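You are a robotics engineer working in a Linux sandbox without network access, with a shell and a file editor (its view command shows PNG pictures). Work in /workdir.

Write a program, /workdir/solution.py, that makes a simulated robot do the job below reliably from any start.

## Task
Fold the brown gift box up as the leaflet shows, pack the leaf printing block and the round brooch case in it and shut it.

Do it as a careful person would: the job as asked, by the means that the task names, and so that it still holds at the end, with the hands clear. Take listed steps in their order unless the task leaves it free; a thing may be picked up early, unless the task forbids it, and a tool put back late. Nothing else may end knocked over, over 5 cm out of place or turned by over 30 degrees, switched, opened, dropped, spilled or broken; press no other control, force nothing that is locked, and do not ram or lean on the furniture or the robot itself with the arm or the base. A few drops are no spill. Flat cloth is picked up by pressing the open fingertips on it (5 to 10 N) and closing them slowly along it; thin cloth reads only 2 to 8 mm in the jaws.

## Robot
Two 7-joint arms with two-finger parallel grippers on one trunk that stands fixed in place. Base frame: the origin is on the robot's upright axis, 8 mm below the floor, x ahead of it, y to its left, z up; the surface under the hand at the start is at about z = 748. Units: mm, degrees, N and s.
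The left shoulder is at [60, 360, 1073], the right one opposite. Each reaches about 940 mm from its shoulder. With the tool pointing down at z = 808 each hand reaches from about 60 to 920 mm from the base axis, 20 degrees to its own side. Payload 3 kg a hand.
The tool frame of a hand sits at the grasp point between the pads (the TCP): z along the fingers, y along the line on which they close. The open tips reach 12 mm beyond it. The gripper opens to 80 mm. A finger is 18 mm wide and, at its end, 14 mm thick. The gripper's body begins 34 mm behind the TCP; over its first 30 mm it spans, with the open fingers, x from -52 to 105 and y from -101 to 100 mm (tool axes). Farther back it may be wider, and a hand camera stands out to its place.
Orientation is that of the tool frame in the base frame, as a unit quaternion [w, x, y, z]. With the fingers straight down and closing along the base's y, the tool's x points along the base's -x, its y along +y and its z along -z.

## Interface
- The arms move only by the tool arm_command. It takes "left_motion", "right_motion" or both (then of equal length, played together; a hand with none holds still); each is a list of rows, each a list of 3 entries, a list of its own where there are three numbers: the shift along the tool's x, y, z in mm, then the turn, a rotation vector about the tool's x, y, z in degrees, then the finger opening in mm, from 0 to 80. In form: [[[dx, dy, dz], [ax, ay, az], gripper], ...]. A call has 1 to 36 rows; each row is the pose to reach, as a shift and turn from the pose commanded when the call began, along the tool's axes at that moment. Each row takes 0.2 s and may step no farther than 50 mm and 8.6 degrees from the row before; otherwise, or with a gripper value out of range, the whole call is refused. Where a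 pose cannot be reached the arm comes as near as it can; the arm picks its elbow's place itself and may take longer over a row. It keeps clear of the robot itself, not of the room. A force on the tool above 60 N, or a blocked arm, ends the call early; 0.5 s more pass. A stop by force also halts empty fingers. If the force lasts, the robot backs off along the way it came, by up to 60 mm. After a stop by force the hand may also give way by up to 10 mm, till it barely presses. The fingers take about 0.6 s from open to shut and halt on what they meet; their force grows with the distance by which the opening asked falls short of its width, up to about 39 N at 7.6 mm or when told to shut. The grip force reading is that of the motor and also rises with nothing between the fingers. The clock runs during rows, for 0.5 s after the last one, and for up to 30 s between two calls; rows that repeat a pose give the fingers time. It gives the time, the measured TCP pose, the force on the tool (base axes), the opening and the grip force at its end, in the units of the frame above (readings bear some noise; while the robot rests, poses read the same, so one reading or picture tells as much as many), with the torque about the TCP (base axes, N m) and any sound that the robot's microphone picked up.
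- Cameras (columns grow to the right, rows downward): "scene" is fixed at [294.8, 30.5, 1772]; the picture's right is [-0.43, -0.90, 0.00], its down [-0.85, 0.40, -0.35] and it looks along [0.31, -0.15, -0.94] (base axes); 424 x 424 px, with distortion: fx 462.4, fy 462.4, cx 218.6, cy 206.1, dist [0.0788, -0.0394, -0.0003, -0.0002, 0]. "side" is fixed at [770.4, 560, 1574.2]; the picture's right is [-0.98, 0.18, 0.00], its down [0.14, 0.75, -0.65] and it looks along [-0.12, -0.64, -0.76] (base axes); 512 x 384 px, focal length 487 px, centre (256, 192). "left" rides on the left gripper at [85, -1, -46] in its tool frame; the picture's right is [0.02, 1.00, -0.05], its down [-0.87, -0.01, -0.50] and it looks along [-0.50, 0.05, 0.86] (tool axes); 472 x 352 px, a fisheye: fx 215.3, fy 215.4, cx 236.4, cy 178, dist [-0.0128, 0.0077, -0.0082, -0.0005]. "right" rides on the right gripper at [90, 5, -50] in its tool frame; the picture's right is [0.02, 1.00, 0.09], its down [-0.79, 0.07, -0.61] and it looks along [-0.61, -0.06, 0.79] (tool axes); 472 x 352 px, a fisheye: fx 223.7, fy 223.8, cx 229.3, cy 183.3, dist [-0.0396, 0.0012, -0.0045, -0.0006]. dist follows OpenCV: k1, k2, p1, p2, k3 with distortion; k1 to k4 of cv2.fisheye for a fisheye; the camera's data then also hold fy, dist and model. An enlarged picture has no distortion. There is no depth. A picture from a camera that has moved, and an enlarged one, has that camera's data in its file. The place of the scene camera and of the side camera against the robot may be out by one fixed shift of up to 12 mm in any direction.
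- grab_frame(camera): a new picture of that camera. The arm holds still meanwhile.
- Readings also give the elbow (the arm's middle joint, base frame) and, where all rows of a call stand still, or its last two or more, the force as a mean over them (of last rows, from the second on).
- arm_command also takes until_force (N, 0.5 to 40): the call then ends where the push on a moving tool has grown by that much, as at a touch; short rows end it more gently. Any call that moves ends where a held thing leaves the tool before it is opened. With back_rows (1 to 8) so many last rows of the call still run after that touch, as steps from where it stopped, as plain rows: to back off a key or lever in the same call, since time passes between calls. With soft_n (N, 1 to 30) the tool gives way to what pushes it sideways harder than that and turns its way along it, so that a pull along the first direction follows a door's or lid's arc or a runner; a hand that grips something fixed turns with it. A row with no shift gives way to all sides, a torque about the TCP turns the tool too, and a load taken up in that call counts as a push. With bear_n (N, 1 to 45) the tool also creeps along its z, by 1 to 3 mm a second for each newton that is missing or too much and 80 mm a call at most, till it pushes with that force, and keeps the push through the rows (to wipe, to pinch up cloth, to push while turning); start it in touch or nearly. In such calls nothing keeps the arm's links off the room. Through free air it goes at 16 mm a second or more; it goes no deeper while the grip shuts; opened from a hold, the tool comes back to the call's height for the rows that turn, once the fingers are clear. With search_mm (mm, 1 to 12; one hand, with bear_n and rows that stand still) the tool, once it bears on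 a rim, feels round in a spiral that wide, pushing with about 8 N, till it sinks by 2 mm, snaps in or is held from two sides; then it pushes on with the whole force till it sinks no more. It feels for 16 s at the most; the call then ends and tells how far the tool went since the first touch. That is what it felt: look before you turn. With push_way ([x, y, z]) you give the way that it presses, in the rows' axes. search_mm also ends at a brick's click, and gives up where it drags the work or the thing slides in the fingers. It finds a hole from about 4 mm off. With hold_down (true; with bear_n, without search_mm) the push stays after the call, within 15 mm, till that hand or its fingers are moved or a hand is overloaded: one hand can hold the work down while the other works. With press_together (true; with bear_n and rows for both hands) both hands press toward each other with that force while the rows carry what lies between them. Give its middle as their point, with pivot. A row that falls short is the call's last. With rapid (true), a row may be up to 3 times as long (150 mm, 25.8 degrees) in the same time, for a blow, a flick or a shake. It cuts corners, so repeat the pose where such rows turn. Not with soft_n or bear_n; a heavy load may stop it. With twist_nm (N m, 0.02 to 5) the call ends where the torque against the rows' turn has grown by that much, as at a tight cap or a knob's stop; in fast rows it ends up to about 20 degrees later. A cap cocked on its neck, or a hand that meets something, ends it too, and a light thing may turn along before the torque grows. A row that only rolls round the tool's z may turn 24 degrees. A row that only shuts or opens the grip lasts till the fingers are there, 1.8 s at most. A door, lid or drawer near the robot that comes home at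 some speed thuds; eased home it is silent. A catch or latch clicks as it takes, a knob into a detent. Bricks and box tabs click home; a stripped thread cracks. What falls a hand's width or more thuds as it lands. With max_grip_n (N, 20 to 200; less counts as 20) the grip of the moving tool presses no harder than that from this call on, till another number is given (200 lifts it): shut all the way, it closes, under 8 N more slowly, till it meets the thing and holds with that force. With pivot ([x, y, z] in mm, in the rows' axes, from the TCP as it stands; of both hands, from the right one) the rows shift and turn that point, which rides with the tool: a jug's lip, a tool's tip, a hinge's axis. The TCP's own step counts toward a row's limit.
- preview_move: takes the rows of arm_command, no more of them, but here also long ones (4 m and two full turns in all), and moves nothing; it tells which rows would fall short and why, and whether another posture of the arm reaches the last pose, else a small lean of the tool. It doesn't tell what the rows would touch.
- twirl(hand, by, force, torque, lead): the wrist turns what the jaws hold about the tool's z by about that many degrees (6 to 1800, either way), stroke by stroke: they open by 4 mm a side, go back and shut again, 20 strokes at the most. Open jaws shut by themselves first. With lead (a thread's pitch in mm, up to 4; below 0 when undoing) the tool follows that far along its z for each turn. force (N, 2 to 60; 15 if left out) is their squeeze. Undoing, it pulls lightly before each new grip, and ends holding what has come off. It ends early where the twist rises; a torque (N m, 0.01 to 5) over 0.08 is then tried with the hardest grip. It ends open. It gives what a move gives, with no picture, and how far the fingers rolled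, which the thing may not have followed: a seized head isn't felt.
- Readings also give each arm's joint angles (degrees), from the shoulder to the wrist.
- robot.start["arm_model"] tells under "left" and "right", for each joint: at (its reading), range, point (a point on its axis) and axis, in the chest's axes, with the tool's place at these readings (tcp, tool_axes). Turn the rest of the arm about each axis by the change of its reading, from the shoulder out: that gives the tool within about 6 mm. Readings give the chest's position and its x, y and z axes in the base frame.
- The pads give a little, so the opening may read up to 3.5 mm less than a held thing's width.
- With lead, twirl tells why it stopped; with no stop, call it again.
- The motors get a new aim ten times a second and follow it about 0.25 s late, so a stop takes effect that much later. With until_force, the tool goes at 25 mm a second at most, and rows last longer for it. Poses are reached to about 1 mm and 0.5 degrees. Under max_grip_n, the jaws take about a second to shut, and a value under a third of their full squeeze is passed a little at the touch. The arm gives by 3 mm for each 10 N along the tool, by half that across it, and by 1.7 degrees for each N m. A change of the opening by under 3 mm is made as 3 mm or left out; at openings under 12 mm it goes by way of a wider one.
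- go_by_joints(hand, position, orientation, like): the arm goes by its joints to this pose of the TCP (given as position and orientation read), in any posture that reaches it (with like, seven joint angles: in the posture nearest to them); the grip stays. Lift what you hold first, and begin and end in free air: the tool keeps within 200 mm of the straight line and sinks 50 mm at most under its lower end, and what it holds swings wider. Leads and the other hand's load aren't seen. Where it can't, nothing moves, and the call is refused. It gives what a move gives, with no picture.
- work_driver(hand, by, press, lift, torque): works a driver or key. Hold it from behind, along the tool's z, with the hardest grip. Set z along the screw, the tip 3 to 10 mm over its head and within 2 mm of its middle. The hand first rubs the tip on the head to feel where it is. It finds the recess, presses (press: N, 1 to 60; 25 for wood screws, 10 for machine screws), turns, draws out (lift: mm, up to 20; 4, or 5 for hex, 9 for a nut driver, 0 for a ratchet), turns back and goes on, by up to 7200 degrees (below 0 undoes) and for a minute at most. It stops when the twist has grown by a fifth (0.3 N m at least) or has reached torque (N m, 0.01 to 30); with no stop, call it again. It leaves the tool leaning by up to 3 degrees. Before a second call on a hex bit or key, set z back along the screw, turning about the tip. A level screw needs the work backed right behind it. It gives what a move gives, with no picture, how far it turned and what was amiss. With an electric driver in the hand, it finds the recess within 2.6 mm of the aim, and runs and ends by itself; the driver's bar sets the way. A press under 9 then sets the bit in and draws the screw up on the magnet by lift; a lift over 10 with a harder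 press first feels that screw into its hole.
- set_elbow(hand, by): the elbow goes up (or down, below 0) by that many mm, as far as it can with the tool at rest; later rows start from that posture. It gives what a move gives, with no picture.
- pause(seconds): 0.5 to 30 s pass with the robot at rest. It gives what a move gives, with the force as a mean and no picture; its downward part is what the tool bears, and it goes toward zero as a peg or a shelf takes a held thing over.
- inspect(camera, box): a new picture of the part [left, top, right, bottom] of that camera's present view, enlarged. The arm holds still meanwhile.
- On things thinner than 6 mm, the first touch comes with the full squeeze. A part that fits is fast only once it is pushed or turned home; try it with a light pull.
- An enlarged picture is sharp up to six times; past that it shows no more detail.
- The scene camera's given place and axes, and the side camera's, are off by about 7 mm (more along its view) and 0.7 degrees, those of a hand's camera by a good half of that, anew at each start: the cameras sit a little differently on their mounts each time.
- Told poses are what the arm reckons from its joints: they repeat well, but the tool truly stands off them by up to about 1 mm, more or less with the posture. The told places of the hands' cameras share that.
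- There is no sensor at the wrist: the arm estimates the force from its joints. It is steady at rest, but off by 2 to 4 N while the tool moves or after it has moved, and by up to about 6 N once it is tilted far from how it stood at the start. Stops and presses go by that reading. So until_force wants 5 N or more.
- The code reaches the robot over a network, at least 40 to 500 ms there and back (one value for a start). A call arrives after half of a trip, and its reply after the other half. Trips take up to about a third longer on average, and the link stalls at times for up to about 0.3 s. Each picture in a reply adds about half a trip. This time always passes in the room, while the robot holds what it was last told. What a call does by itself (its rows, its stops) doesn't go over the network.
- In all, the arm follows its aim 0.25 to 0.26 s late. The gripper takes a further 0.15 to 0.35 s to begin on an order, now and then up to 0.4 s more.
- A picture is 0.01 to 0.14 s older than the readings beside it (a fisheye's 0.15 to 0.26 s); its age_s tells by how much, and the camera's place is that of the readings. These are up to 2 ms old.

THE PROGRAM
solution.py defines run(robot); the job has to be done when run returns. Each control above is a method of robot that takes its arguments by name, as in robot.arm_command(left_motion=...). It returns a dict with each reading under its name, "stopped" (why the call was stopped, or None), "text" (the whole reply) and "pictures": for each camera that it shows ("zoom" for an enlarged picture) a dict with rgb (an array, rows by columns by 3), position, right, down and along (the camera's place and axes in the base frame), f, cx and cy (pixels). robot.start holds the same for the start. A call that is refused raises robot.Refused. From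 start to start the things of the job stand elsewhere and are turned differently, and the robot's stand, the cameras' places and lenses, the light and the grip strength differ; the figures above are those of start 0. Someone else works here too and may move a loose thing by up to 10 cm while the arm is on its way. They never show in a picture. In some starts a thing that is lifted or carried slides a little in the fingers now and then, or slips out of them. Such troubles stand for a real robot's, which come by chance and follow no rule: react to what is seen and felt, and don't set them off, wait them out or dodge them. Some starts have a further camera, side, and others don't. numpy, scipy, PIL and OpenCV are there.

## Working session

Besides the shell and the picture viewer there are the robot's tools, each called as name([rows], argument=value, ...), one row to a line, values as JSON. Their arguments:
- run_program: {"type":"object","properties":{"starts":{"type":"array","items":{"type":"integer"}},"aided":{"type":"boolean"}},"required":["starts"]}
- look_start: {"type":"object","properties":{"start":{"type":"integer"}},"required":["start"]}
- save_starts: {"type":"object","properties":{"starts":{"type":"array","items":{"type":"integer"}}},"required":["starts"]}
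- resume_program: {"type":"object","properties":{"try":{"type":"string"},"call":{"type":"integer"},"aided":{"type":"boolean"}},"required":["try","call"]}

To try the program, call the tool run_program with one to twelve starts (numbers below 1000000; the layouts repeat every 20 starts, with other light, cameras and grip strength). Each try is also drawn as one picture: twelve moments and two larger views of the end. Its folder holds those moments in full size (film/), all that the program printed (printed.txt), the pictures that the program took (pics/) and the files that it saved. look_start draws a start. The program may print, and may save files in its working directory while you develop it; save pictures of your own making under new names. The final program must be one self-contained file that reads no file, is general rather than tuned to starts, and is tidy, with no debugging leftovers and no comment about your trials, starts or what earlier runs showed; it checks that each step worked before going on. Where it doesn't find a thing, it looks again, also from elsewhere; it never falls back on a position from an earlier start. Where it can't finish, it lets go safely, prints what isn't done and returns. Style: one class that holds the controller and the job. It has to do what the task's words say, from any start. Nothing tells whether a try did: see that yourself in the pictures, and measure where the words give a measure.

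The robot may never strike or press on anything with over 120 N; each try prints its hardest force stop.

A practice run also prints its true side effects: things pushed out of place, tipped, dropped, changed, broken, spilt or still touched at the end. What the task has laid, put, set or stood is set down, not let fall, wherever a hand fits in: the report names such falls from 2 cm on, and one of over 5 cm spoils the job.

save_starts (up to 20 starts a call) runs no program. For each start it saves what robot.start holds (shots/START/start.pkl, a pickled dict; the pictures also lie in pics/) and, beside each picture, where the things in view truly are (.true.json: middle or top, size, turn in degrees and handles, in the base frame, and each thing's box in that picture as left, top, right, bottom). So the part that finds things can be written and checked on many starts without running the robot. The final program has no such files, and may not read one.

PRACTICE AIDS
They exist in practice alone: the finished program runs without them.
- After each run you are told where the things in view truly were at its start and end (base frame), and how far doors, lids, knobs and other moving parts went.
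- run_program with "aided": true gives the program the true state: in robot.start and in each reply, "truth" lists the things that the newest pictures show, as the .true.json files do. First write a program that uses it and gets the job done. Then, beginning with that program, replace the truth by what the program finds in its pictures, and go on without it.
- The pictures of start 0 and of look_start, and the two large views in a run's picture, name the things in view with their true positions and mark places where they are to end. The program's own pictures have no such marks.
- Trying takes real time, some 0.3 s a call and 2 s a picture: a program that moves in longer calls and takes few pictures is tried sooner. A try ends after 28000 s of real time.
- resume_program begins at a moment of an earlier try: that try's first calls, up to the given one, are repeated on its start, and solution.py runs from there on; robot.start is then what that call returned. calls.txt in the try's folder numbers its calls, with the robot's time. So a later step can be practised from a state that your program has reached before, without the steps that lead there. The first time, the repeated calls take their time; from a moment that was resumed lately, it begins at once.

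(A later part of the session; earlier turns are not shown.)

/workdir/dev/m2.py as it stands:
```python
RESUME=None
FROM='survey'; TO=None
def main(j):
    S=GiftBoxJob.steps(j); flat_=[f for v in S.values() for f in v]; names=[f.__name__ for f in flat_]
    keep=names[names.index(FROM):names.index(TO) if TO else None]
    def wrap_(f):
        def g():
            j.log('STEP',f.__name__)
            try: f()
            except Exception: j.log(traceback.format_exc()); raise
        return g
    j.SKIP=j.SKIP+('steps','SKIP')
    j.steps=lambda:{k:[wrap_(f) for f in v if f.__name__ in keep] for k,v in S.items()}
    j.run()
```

```bash
cd /workdir && ls && ls dev dev/src && wc -l dev/src/*.py && cat dev/mk.sh
```

```text
__pycache__
dev
pics
runs
shots
solution.py
start0
v
dev:
cam.py
dbg.py
e1.py
e10.py
e11.py
e2.py
e3.py
e4.py
e5.py
e6.py
e7.py
e8.py
e9.py
ed.py
fake.py
fk.sh
gd.py
job.py
job_v1.py
kin.py
last.sh
lg.sh
lib.py
m1.py
m2.py
m20.py
m21.py
m22.py
m3.py
m4.py
m5.py
m6.py
m8.py
m9.py
mk.sh
mk2.sh
mont.py
off.py
per.py
sim.py
sm.sh
src
src_049
src_054
src_058
src_062
src_v1
t1.py
t10.py
t11.py
t12.py
t2.py
t20.py
t21.py
t22.py
t23.py
t24.py
t25.py
t26.py
t27.py
t28.py
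t29.py
t3.py
t4.py
t5.py
t6.py
t7.py
t8.py
t9.py
v1.py
v2.py
v3.py

dev/src:
a_head.py
b_move.py
c_see.py
d_plan.py
e_fold.py
f_pack.py
g_job.py
  186 dev/src/a_head.py
  206 dev/src/b_move.py
  213 dev/src/c_see.py
  191 dev/src/d_plan.py
  343 dev/src/e_fold.py
   97 dev/src/f_pack.py
   43 dev/src/g_job.py
 1279 total
#!/bin/sh
# mk.sh [RUNDIR CALL FROM [TO]]
cd /workdir; cat dev/src/*.py dev/dbg.py dev/m2.py > solution.py
[ -n "$2" ] && echo "RESUME=('$1',$2); FROM='$3'; TO='$4'" >> solution.py
python3 -m py_compile solution.py
```

```bash
cd /workdir && cat dev/src/a_head.py dev/src/b_move.py
```

```text
"""Fold a mailer-style gift box from its flat blank, pack two things in it and shut it.

Places are given in the box frame: its origin lies on the table under the middle of the box's floor,
y points to the front wall, z up. Lengths are in mm, angles in degrees; places on the table's map are x + iy.
"""
import itertools
import re

import cv2
import numpy as np
from scipy import ndimage
from scipy.optimize import least_squares
from scipy.spatial.transform import Rotation

X, Y, Z = np.eye(3)
DOWN = np.diag([-1., 1., -1.])
HANDS = {'left': 1, 'right': -1}    # the sign of y on each hand's own side
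TABLE = 740                         # about how high the table is, till it has been seen and felt
TIP = 12.3                          # from the TCP to the fingertips
BROWN = .10                         # warmth from which a pixel counts as card or wood
SET_TIME = 14                       # seconds that a fold is held, so that the crease takes it
KEPT = .59                          # the share of such a fold that the card keeps
PINCHED = 68                        # the angle at which an end panel is taken between the fingers
SIDES, WINGS = ([(kind, 1), (kind, -1)] for kind in ('side', 'wing'))

# How far a panel's crease is from the middle and how wide the panel is; for walls also the y to lift at and to push at.
ENDS = {'inner': (134, 52), 'flap': (283.7, 41)}
WALLS = {'side': (76.5, 49.5, -10, 30), 'wing': (72, 41.2, -220, -240)}
SHOULDER = {'left': 60 + 360j, 'right': 60 - 360j}
HAND_BALLS = [(0, y, -62, 40) for y in (-70, -25, 25, 70)] + [(80, 0, -62, 34), (0, 0, -125, 52), (0, 0, -195, 62)]

# For each of the goods: its place in the tray, the hand's roll and opening for it, and how it is told in a picture.
GOODS = {'block': {'place': 5 + 18j, 'roll': 0, 'opening': 61, 'channels': (3, -2, 0), 'likeness': .6},
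         'case': {'place': -13 - 42j, 'roll': -90, 'opening': 70, 'channels': (3.5, 0, -2.5), 'likeness': .74}}

# What a stage needs around the box: half the outline of the zone that the hands sweep, a place that must be
# on the table, the left wrist's farthest place and the wrists' places nearest to the right shoulder.
TRAY_STAGE = ((232j, 75 + 225j, 145 + 150j, 166 + 75j, 166 - 60j, 145 - 150j, 125 - 265j, 65 - 335j, -335j),
              -138 - 45j, 60 + 42j, (-100 - 95j, -95 + 90j))
LID_STAGE = ((130j, 110 + 125j, 120, 125 - 140j, 156 - 200j, 156 - 290j, 110 - 400j, 110 - 520j, -520j),
             -125 - 230j, -85j, (-89 - 285j,))


def vec(*parts):
    return np.array(parts, float)


def sin(angle):
    return np.sin(np.radians(angle))


def cos(angle):
    return np.cos(np.radians(angle))


def heading(way):
    return np.degrees(np.arctan2(way[1], way[0]))


def wrap(angle):
    return (angle + 180) % 360 - 180


def unit(v):
    return v / (np.linalg.norm(v, axis=-1, keepdims=True) + 1e-9)


def rot(axis, angle=1.):
    return Rotation.from_rotvec(np.asarray(axis, float) * angle, degrees=True).as_matrix()


def turn_between(first, second):
    return Rotation.from_matrix(first.T @ second).as_rotvec(degrees=True)


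def tool(yaw=0., lean_x=0., lean_y=0.):
    """Fingers down, rolled by yaw, with the wrist leaning toward +x and +y."""
    return rot(Y, lean_x) @ rot(X, -lean_y) @ rot(Z, yaw) @ DOWN


def placed(pose, points):
    """Box-frame points in the base frame, for a box at pose = (x, y, z, yaw)."""
    return np.asarray(points, float) @ rot(Z, pose[3]).T + pose[:3]


def flat(points):
    return points[..., 0] + 1j * points[..., 1]


def lifted(place, z):
    return vec(place.real, place.imag, z)


def outside(places, half_length, half_width):
    """About how far places are outside a rectangle round the origin."""
    return np.maximum(abs(places.real) - half_length, abs(places.imag) - half_width)


def blank_panels():
    """The blank's pattern: for each panel its parent, a point on its crease, the crease's axis and its outline."""
    def whole(*half):
        return list(half) + [(-x, y) for x, y in half[::-1]]

    def mirrored(sx, sy, *points):
        return [(sx * x, sy * y) for x, y in points]

    panels = {
        'floor': (None, (0, 0), X, whole((76.5, -81.5), (76.5, 81.5))),
        'front': ('floor', (0, 81.5), X, whole((78, 81.5), (78, 130.5))),
        'top': ('front', (0, 130.5), X, whole((74, 130.5), (74, 137.5))),
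        'inner': ('top', (0, 137.5), X, whole((74, 137.5), (71.3, 186))),
        'back': ('floor', (0, -81.5), -X, whole((75.5, -81.5), (75.5, -130.5))),
        'lid': ('back', (0, -130.5), -X, whole((73, -130.5), (73, -283.7))),
        'flap': ('lid', (0, -283.7), -X, whole((67.5, -283.7), (55.8, -324.2))),
    }
    for s in (1, -1):
        panels['tab', s] = ('inner', (0, 186), X, mirrored(s, 1, (24, 186), (59, 186), (58, 188.8), (25, 188.8)))
        panels['side', s] = ('floor', (s * 76.5, 0), -s * Y,
                             mirrored(s, 1, (76.5, -78.3), (126, -78.3), (126, 78.3), (76.5, 78.3)))
        panels['wing', s] = ('lid', (s * 72, 0), -s * Y, mirrored(
            s, -1, (113.2, 181.5), (113.2, 261.2), (72, 277.4), (72, 134.5), (85, 140.3), (97, 152.7)))
        for e, end in ((1, 139.5), (-1, 134.4)):
            panels['ear', s, e] = (('side', s), (0, e * 78.3), e * X, mirrored(
                s, e, (79, 78.3), (124.2, 78.3), (124.2, end - 21), (114.3, end), (79, end)))
    return panels


PANELS = blank_panels()


def shape(folds):
    """Each panel's corners (at mid thickness) and normal in the box frame, with the creases bent as in folds."""
    frames = {None: (np.eye(3), vec(0, 0, 1.5))}
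    panels = {}
    for name, (parent, crease, axis, outline) in PANELS.items():
        turn, shift = frames[parent]
        if folds.get(name):
            bent = turn @ rot(axis, folds[name])
            turn, shift = bent, shift + (turn - bent) @ vec(*crease, 0)
        frames[name] = turn, shift
        panels[name] = np.array(outline) @ turn[:, :2].T + shift, turn[:, 2]
    return panels


def good_face(name):
    """How bright the top of one of the goods is, in cells of 2 mm, and how much each cell counts."""
    x, y = np.mgrid[-52:53:2, -52:53:2]
    if name == 'block':
        leaf = (abs(x + 1) < 27) & (abs(y) < np.minimum(2.5 + (x + 28) / 4, 12.5))
        layers = ((abs(x) < 38.5) & (abs(y) < 23.5)) - 1.4 * leaf, (abs(x) < 44) & (abs(y) < 29)
    else:
        radius = np.hypot(x, y)
        layers = (radius > 27) + .5 * (abs(radius - 14) < 2.5), radius < 33
    return cv2.GaussianBlur(np.dstack(layers).astype('f4'), (0, 0), 1.3)


def steady_pushes():
    """Arcs along which the flat blank follows two fingertips that push on one of its edges.

    Each is (the place on the edge, the way into the card, the opening, the blank's shifts, its turns).
    """
    middle, gyration = -62j, 150
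    edges = [(-324.2j, 1j, 70), (188.8j, -1j, 70)]
    edges += [(s * x + 1j * y, -s, opening) for s in (1, -1) for x, y, opening in ((125, -55, 80), (125, 55, 80), (113.2, -221, 40))]
    for (place, way, opening), slant, offset in itertools.product(edges, (-.25, 0, .25), (-.33, .001, .33)):
        force = way * np.exp(1j * slant)
        bend = (np.conj(place + 1j * way * offset * opening - middle) * force).imag / gyration ** 2
        for length in (12, 25, 45, 70, 100, 140, 190):
            turns = np.exp(1j * bend * np.linspace(0, length, 4))
            yield place, way, opening, middle * (1 - turns) + force * (turns - 1) / (1j * bend), turns


class GiftBoxJob:
    def __init__(self, robot):
        self.robot = robot
        self.reading = robot.start
        self.aim = {hand: (*self.measured(hand), min(80., robot.start[hand + '_width'])) for hand in HANDS}
        self.lens = {hand: self.study_lens(hand) for hand in HANDS}
        self.mount_error = {hand: np.zeros(6) for hand in HANDS}
        self.white = {}
        self.box = vec(0, 0, TABLE, 0)  # x, y, table height, yaw
        self.folds = {}
        self.clicks = 0
        self.elbows = dict.fromkeys(HANDS, 0)
        self.pinning = set()            # the hands that hold the card down

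    # ---------------------------------------------------------------- moving

    def measured(self, hand):
        w, x, y, z = self.reading[hand + '_orientation']
        return vec(*self.reading[hand + '_position']), Rotation.from_quat([x, y, z, w]).as_matrix()

    def force(self, hand):
        """The force on a hand in the box's axes."""
        return vec(*self.reading[hand + '_wrist_force']) @ rot(Z, self.box[3])

    def spot(self, hand, part=(0, 0, TIP)):
        """Where a point of the hand is in the box frame."""
        position, turn = self.measured(hand)
        return (position + turn @ part - self.box[:3]) @ rot(Z, self.box[3])

    def key(self, place, turn, opening, part=(0, 0, TIP)):
        """The hand pose that puts the tool-frame point `part` on a place in the box frame."""
        return placed(self.box, vec(*place) - turn @ part), rot(Z, self.box[3]) @ turn, opening

    def take(self, reply):
        self.reading = reply
        self.clicks += sum(line.count('click') for line in reply['text'].splitlines() if 'heard' in line)

    def wait(self, seconds):
        self.take(self.robot.pause(seconds=seconds))

    def rows(self, hand, keys, step=30., swing=6.):
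        """Poses from the present aim through the keys, at most step mm and swing degrees apart."""
        position, turn, _ = self.aim[hand]
        rows = []
        for goal, goal_turn, opening in keys:
            change = turn_between(turn, goal_turn)
            count = int(np.ceil(max(1, np.linalg.norm(goal - position) / step, np.linalg.norm(change) / swing)))
            rows += [(position + (goal - position) * t, turn @ rot(change, t), opening)
                     for t in np.arange(1, count + 1) / count]
            position, turn = goal, goal_turn
        return rows

    def play(self, paths, may_stop=False, **options):
        """Run rows for one hand or both. Returns why they stopped early, if that was allowed."""
        jolts = 0
        for _ in range(12):
            if not any(paths.values()):
                return None
            motions = {}
            for hand, rows in paths.items():
                position, turn, _ = self.aim[hand]
                motions[hand + '_motion'] = [
                    [((p - position) @ turn).round(3).tolist(), turn_between(turn, r).round(3).tolist(), float(opening)]
                    for p, r, opening in rows[:36]]
            self.take(self.robot.arm_command(**motions, **options))
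            self.aim.update({hand: rows[:36][-1] for hand, rows in paths.items()})
            stopped, wanted = self.reading['stopped'], dict(self.aim)
            short = re.search(r'(left|right) hand out of reach.*?row (\d+).*short by ([\d.]+) mm', self.reading['text'])
            if stopped:
                self.aim = {hand: (*self.measured(hand), wanted[hand][2]) for hand in HANDS}
                if may_stop:
                    return stopped
                jolts += 'held thing left' not in stopped
                if jolts > 2:
                    raise RuntimeError(stopped)
                # A jolt, or card that slides between the fingers, stops both arms: take up their aims again and go on.
                row = re.search(r'row (\d+)', stopped)
                done = int(row.group(1)) - 1 if row else min(36, *map(len, paths.values())) - 1
            elif short:
                self.aim.update({hand: (*self.measured(hand), wanted[hand][2]) for hand in paths})
                if float(short.group(3)) > 12:
                    raise RuntimeError(short.group(0))
                done = int(short.group(2))
            else:
                paths = {hand: rows[36:] for hand, rows in paths.items()}
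                continue
            length = len(next(iter(paths.values())))
            paths = {hand: paths.get(hand, [wanted[hand]] * length)[done:] for hand in (HANDS if stopped else paths)}
            paths = {hand: self.rows(hand, rows[:1], 7, 8) + rows[1:] for hand, rows in paths.items()}
            length = max(map(len, paths.values()))
            paths = {hand: rows[:1] * (length - len(rows)) + rows for hand, rows in paths.items()}
        raise RuntimeError('a pose stays out of reach')

    def move(self, hand, keys, step=30., swing=6., **options):
        return self.play({hand: self.rows(hand, keys, step, swing)}, **options)

    def touch(self, hand, key, force=6):
        """Go slowly toward a pose till the hand meets something; tells whether it did."""
        return bool(self.move(hand, [key], 4, may_stop=True, until_force=force))

    def shifted(self, hand, shift):
        """The present aim, moved along the box's axes."""
        position, turn, opening = self.aim[hand]
        return position + rot(Z, self.box[3]) @ shift, turn, opening

    def grip(self, hand, opening, **options):
        self.move(hand, [(*self.aim[hand][:2], opening)] * 3, **options)

    @staticmethod
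    def easy_roll(hand, position):
        """The roll at which the wrist's last joint is in the middle of its range."""
        return np.angle(flat(position) - SHOULDER[hand], True) - 45 * HANDS[hand]

    def eased(self, hand, key):
        """A pose, leant about its TCP as far as it takes to keep the wrist from crowding the shoulder."""
        position, turn, opening = key
        wrist = position - 210 * turn[:, 2]
        out = flat(wrist) - SHOULDER[hand]
        lack = 72 + np.sqrt(max(0, 200 ** 2 - (wrist[2] - self.box[2] - 337) ** 2)) - abs(out)
        return position, rot(unit(vec(-out.imag, out.real, 0)), np.degrees(max(lack, 0) / 200)) @ turn, opening

    def route(self, hand, key, height=110.):
        """Rows that rise, cross over and come down on a pose, rolling the way that the wrist allows."""
        def raised(pose):
            position, turn, _ = pose
            lean = unit(np.cross(-Z, turn[:, 2])) * np.degrees(np.arccos(min(1, -turn[2, 2])))
            middle = self.easy_roll(hand, position)
            roll = middle + wrap(heading((rot(lean).T @ turn @ DOWN)[:, 0]) - middle)
            rise = max(0, self.box[2] + height - position[2])
            return vec(*position + rise * vec(*-turn[:2, 2], 1), *lean, roll)

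        start, goal = raised(self.aim[hand]), raised(key)
        count = int(np.ceil(max(1, np.linalg.norm((goal - start)[:3]) / 36, np.linalg.norm((goal - start)[3:]) / 8)))
        keys = [(start[:3], *self.aim[hand][1:])]
        for t in np.arange(1, count + 1) / count:
            # Changing height at the high end keeps the hand under the other arm's wrist.
            early = t * (1 - t) * np.clip((start[2] - goal[2]) / 100, -.8, .8)
            at = start + (goal - start) * (t + early * vec(-1, -1, 1, 1, 1, 1, 0))
            keys.append((at[:3], rot(at[3:6]) @ tool(at[6]), key[2]))
        keys += [(key[0] + (goal[:3] - key[0]) * share, *key[1:]) for share in (.6, .35, .18, .06, 0)]
        rows = self.rows(hand, keys, 45, 8.5)
        return self.rows(hand, [self.eased(hand, row) for row in rows], 46, 8.55)

    def travel(self, hand, key, height=110.):
        if hand in self.pinning:
            self.pinning.remove(hand)
            self.move(hand, [self.shifted(hand, 22 * Z)], 6)
            position, turn, opening = self.aim[hand]
            self.move(hand, [(position - 70 * turn[:, 2], turn, opening)])
        try:
            self.play({hand: self.route(hand, key, height)})
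        except RuntimeError as trouble:
            if 'out of reach' not in str(trouble):
                raise
            self.take_posture(hand, self.parked(hand), 0)
            self.swing_elbow(hand, self.elbows[hand])
            self.play({hand: self.route(hand, key, height)})

    def arm_chain(self, hand, joints):
        """For these joint angles, a point on each joint's axis followed by the TCP, and the tool's orientation."""
        model = self.robot.start['arm_model'][hand]
        turn, shift, points = np.eye(3), vec(*self.robot.start['chest position']), []
        for point, axis, change in zip(model['point'], model['axis'], np.subtract(joints, model['at'])):
            points.append(turn @ point + shift)
            turn = turn @ rot(axis, change)
            shift = points[-1] - turn @ point
        return points + [turn @ model['tcp'] + shift], turn @ np.transpose(model['tool_axes'])

    def elbow_swing(self, hand, joints):
        """By how many degrees these joint angles swing the elbow outward from straight up."""
        points, _ = self.arm_chain(hand, joints)
        along, upper = unit(points[5] - points[0]), points[3] - points[0]
        aside = unit(np.cross(Z, along))
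        return HANDS[hand] * heading((upper @ np.cross(along, aside), upper @ aside))

    def take_posture(self, hand, key, swing):
        """Go by the joints to a pose, with the elbow swung outward by that angle."""
        def misses(joints):
            points, reached = self.arm_chain(hand, joints)
            return np.r_[points[7] - position, 3 * turn_between(reached, turn),
                         self.elbow_swing(hand, joints) - swing, (joints - near) / 50]

        position, turn, _ = key
        near = vec(*self.reading[hand + '_joint angles'])
        if swing == 0:
            out = flat(position - 210 * turn[:, 2]) - SHOULDER[hand]
            roll = wrap(heading(-turn[:, 0]) - self.easy_roll(hand, position))
            near = vec(-HANDS[hand] * np.angle(out, True), (abs(out) - 500) / 5.5, 0, 130, 0, 50, HANDS[hand] * roll - 45)
        elif abs(near[1]) < 8:
            # With the upper arm upright, the shoulder could turn either way: this way leaves its joints more room.
            near[:3] = near[0] + near[2] - 90, 14, 90
        self.take(self.robot.go_by_joints(hand=hand, position=position.tolist(), like=least_squares(misses, near).x.tolist(),
                                          orientation=np.roll(Rotation.from_matrix(turn).as_quat(), 1).tolist()))
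        if self.reading['stopped']:
            self.aim = {each: (*self.measured(each), self.aim[each][2]) for each in HANDS}
            raise RuntimeError(self.reading['stopped'])
        self.aim[hand] = position, turn, self.aim[hand][2]

    def swing_elbow(self, hand, wanted=0):
        """Bring the elbow, which drifts as the hand moves about, to an angle. Swung out, the forearms clear each other."""
        joints = self.reading[hand + '_joint angles']
        now, twisted = self.elbow_swing(hand, joints), wanted == 0 and abs(joints[2]) > 60
        for swing in np.linspace(wanted, now, int(max(abs(wanted - now) / 15 + .75, twisted)), endpoint=False)[::-1]:
            self.take_posture(hand, self.aim[hand], swing)

    def travel_both(self, keys, height=110.):
        paths = {hand: self.route(hand, key, height) for hand, key in keys.items()}
        length = max(map(len, paths.values()))
        self.play({hand: rows + rows[-1:] * (length - len(rows)) for hand, rows in paths.items()})

    def parked(self, hand):
        return self.lookout(hand, (30, 400 * HANDS[hand], 340), -90 * HANDS[hand], 0, 530)

    def park(self, hand, swing=0):
        """Take a hand aside, and set the swing of the elbow for the work to come."""
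        self.travel(hand, self.parked(hand))
        self.elbows[hand] = swing
        self.swing_elbow(hand)
        self.swing_elbow(hand, swing)
```

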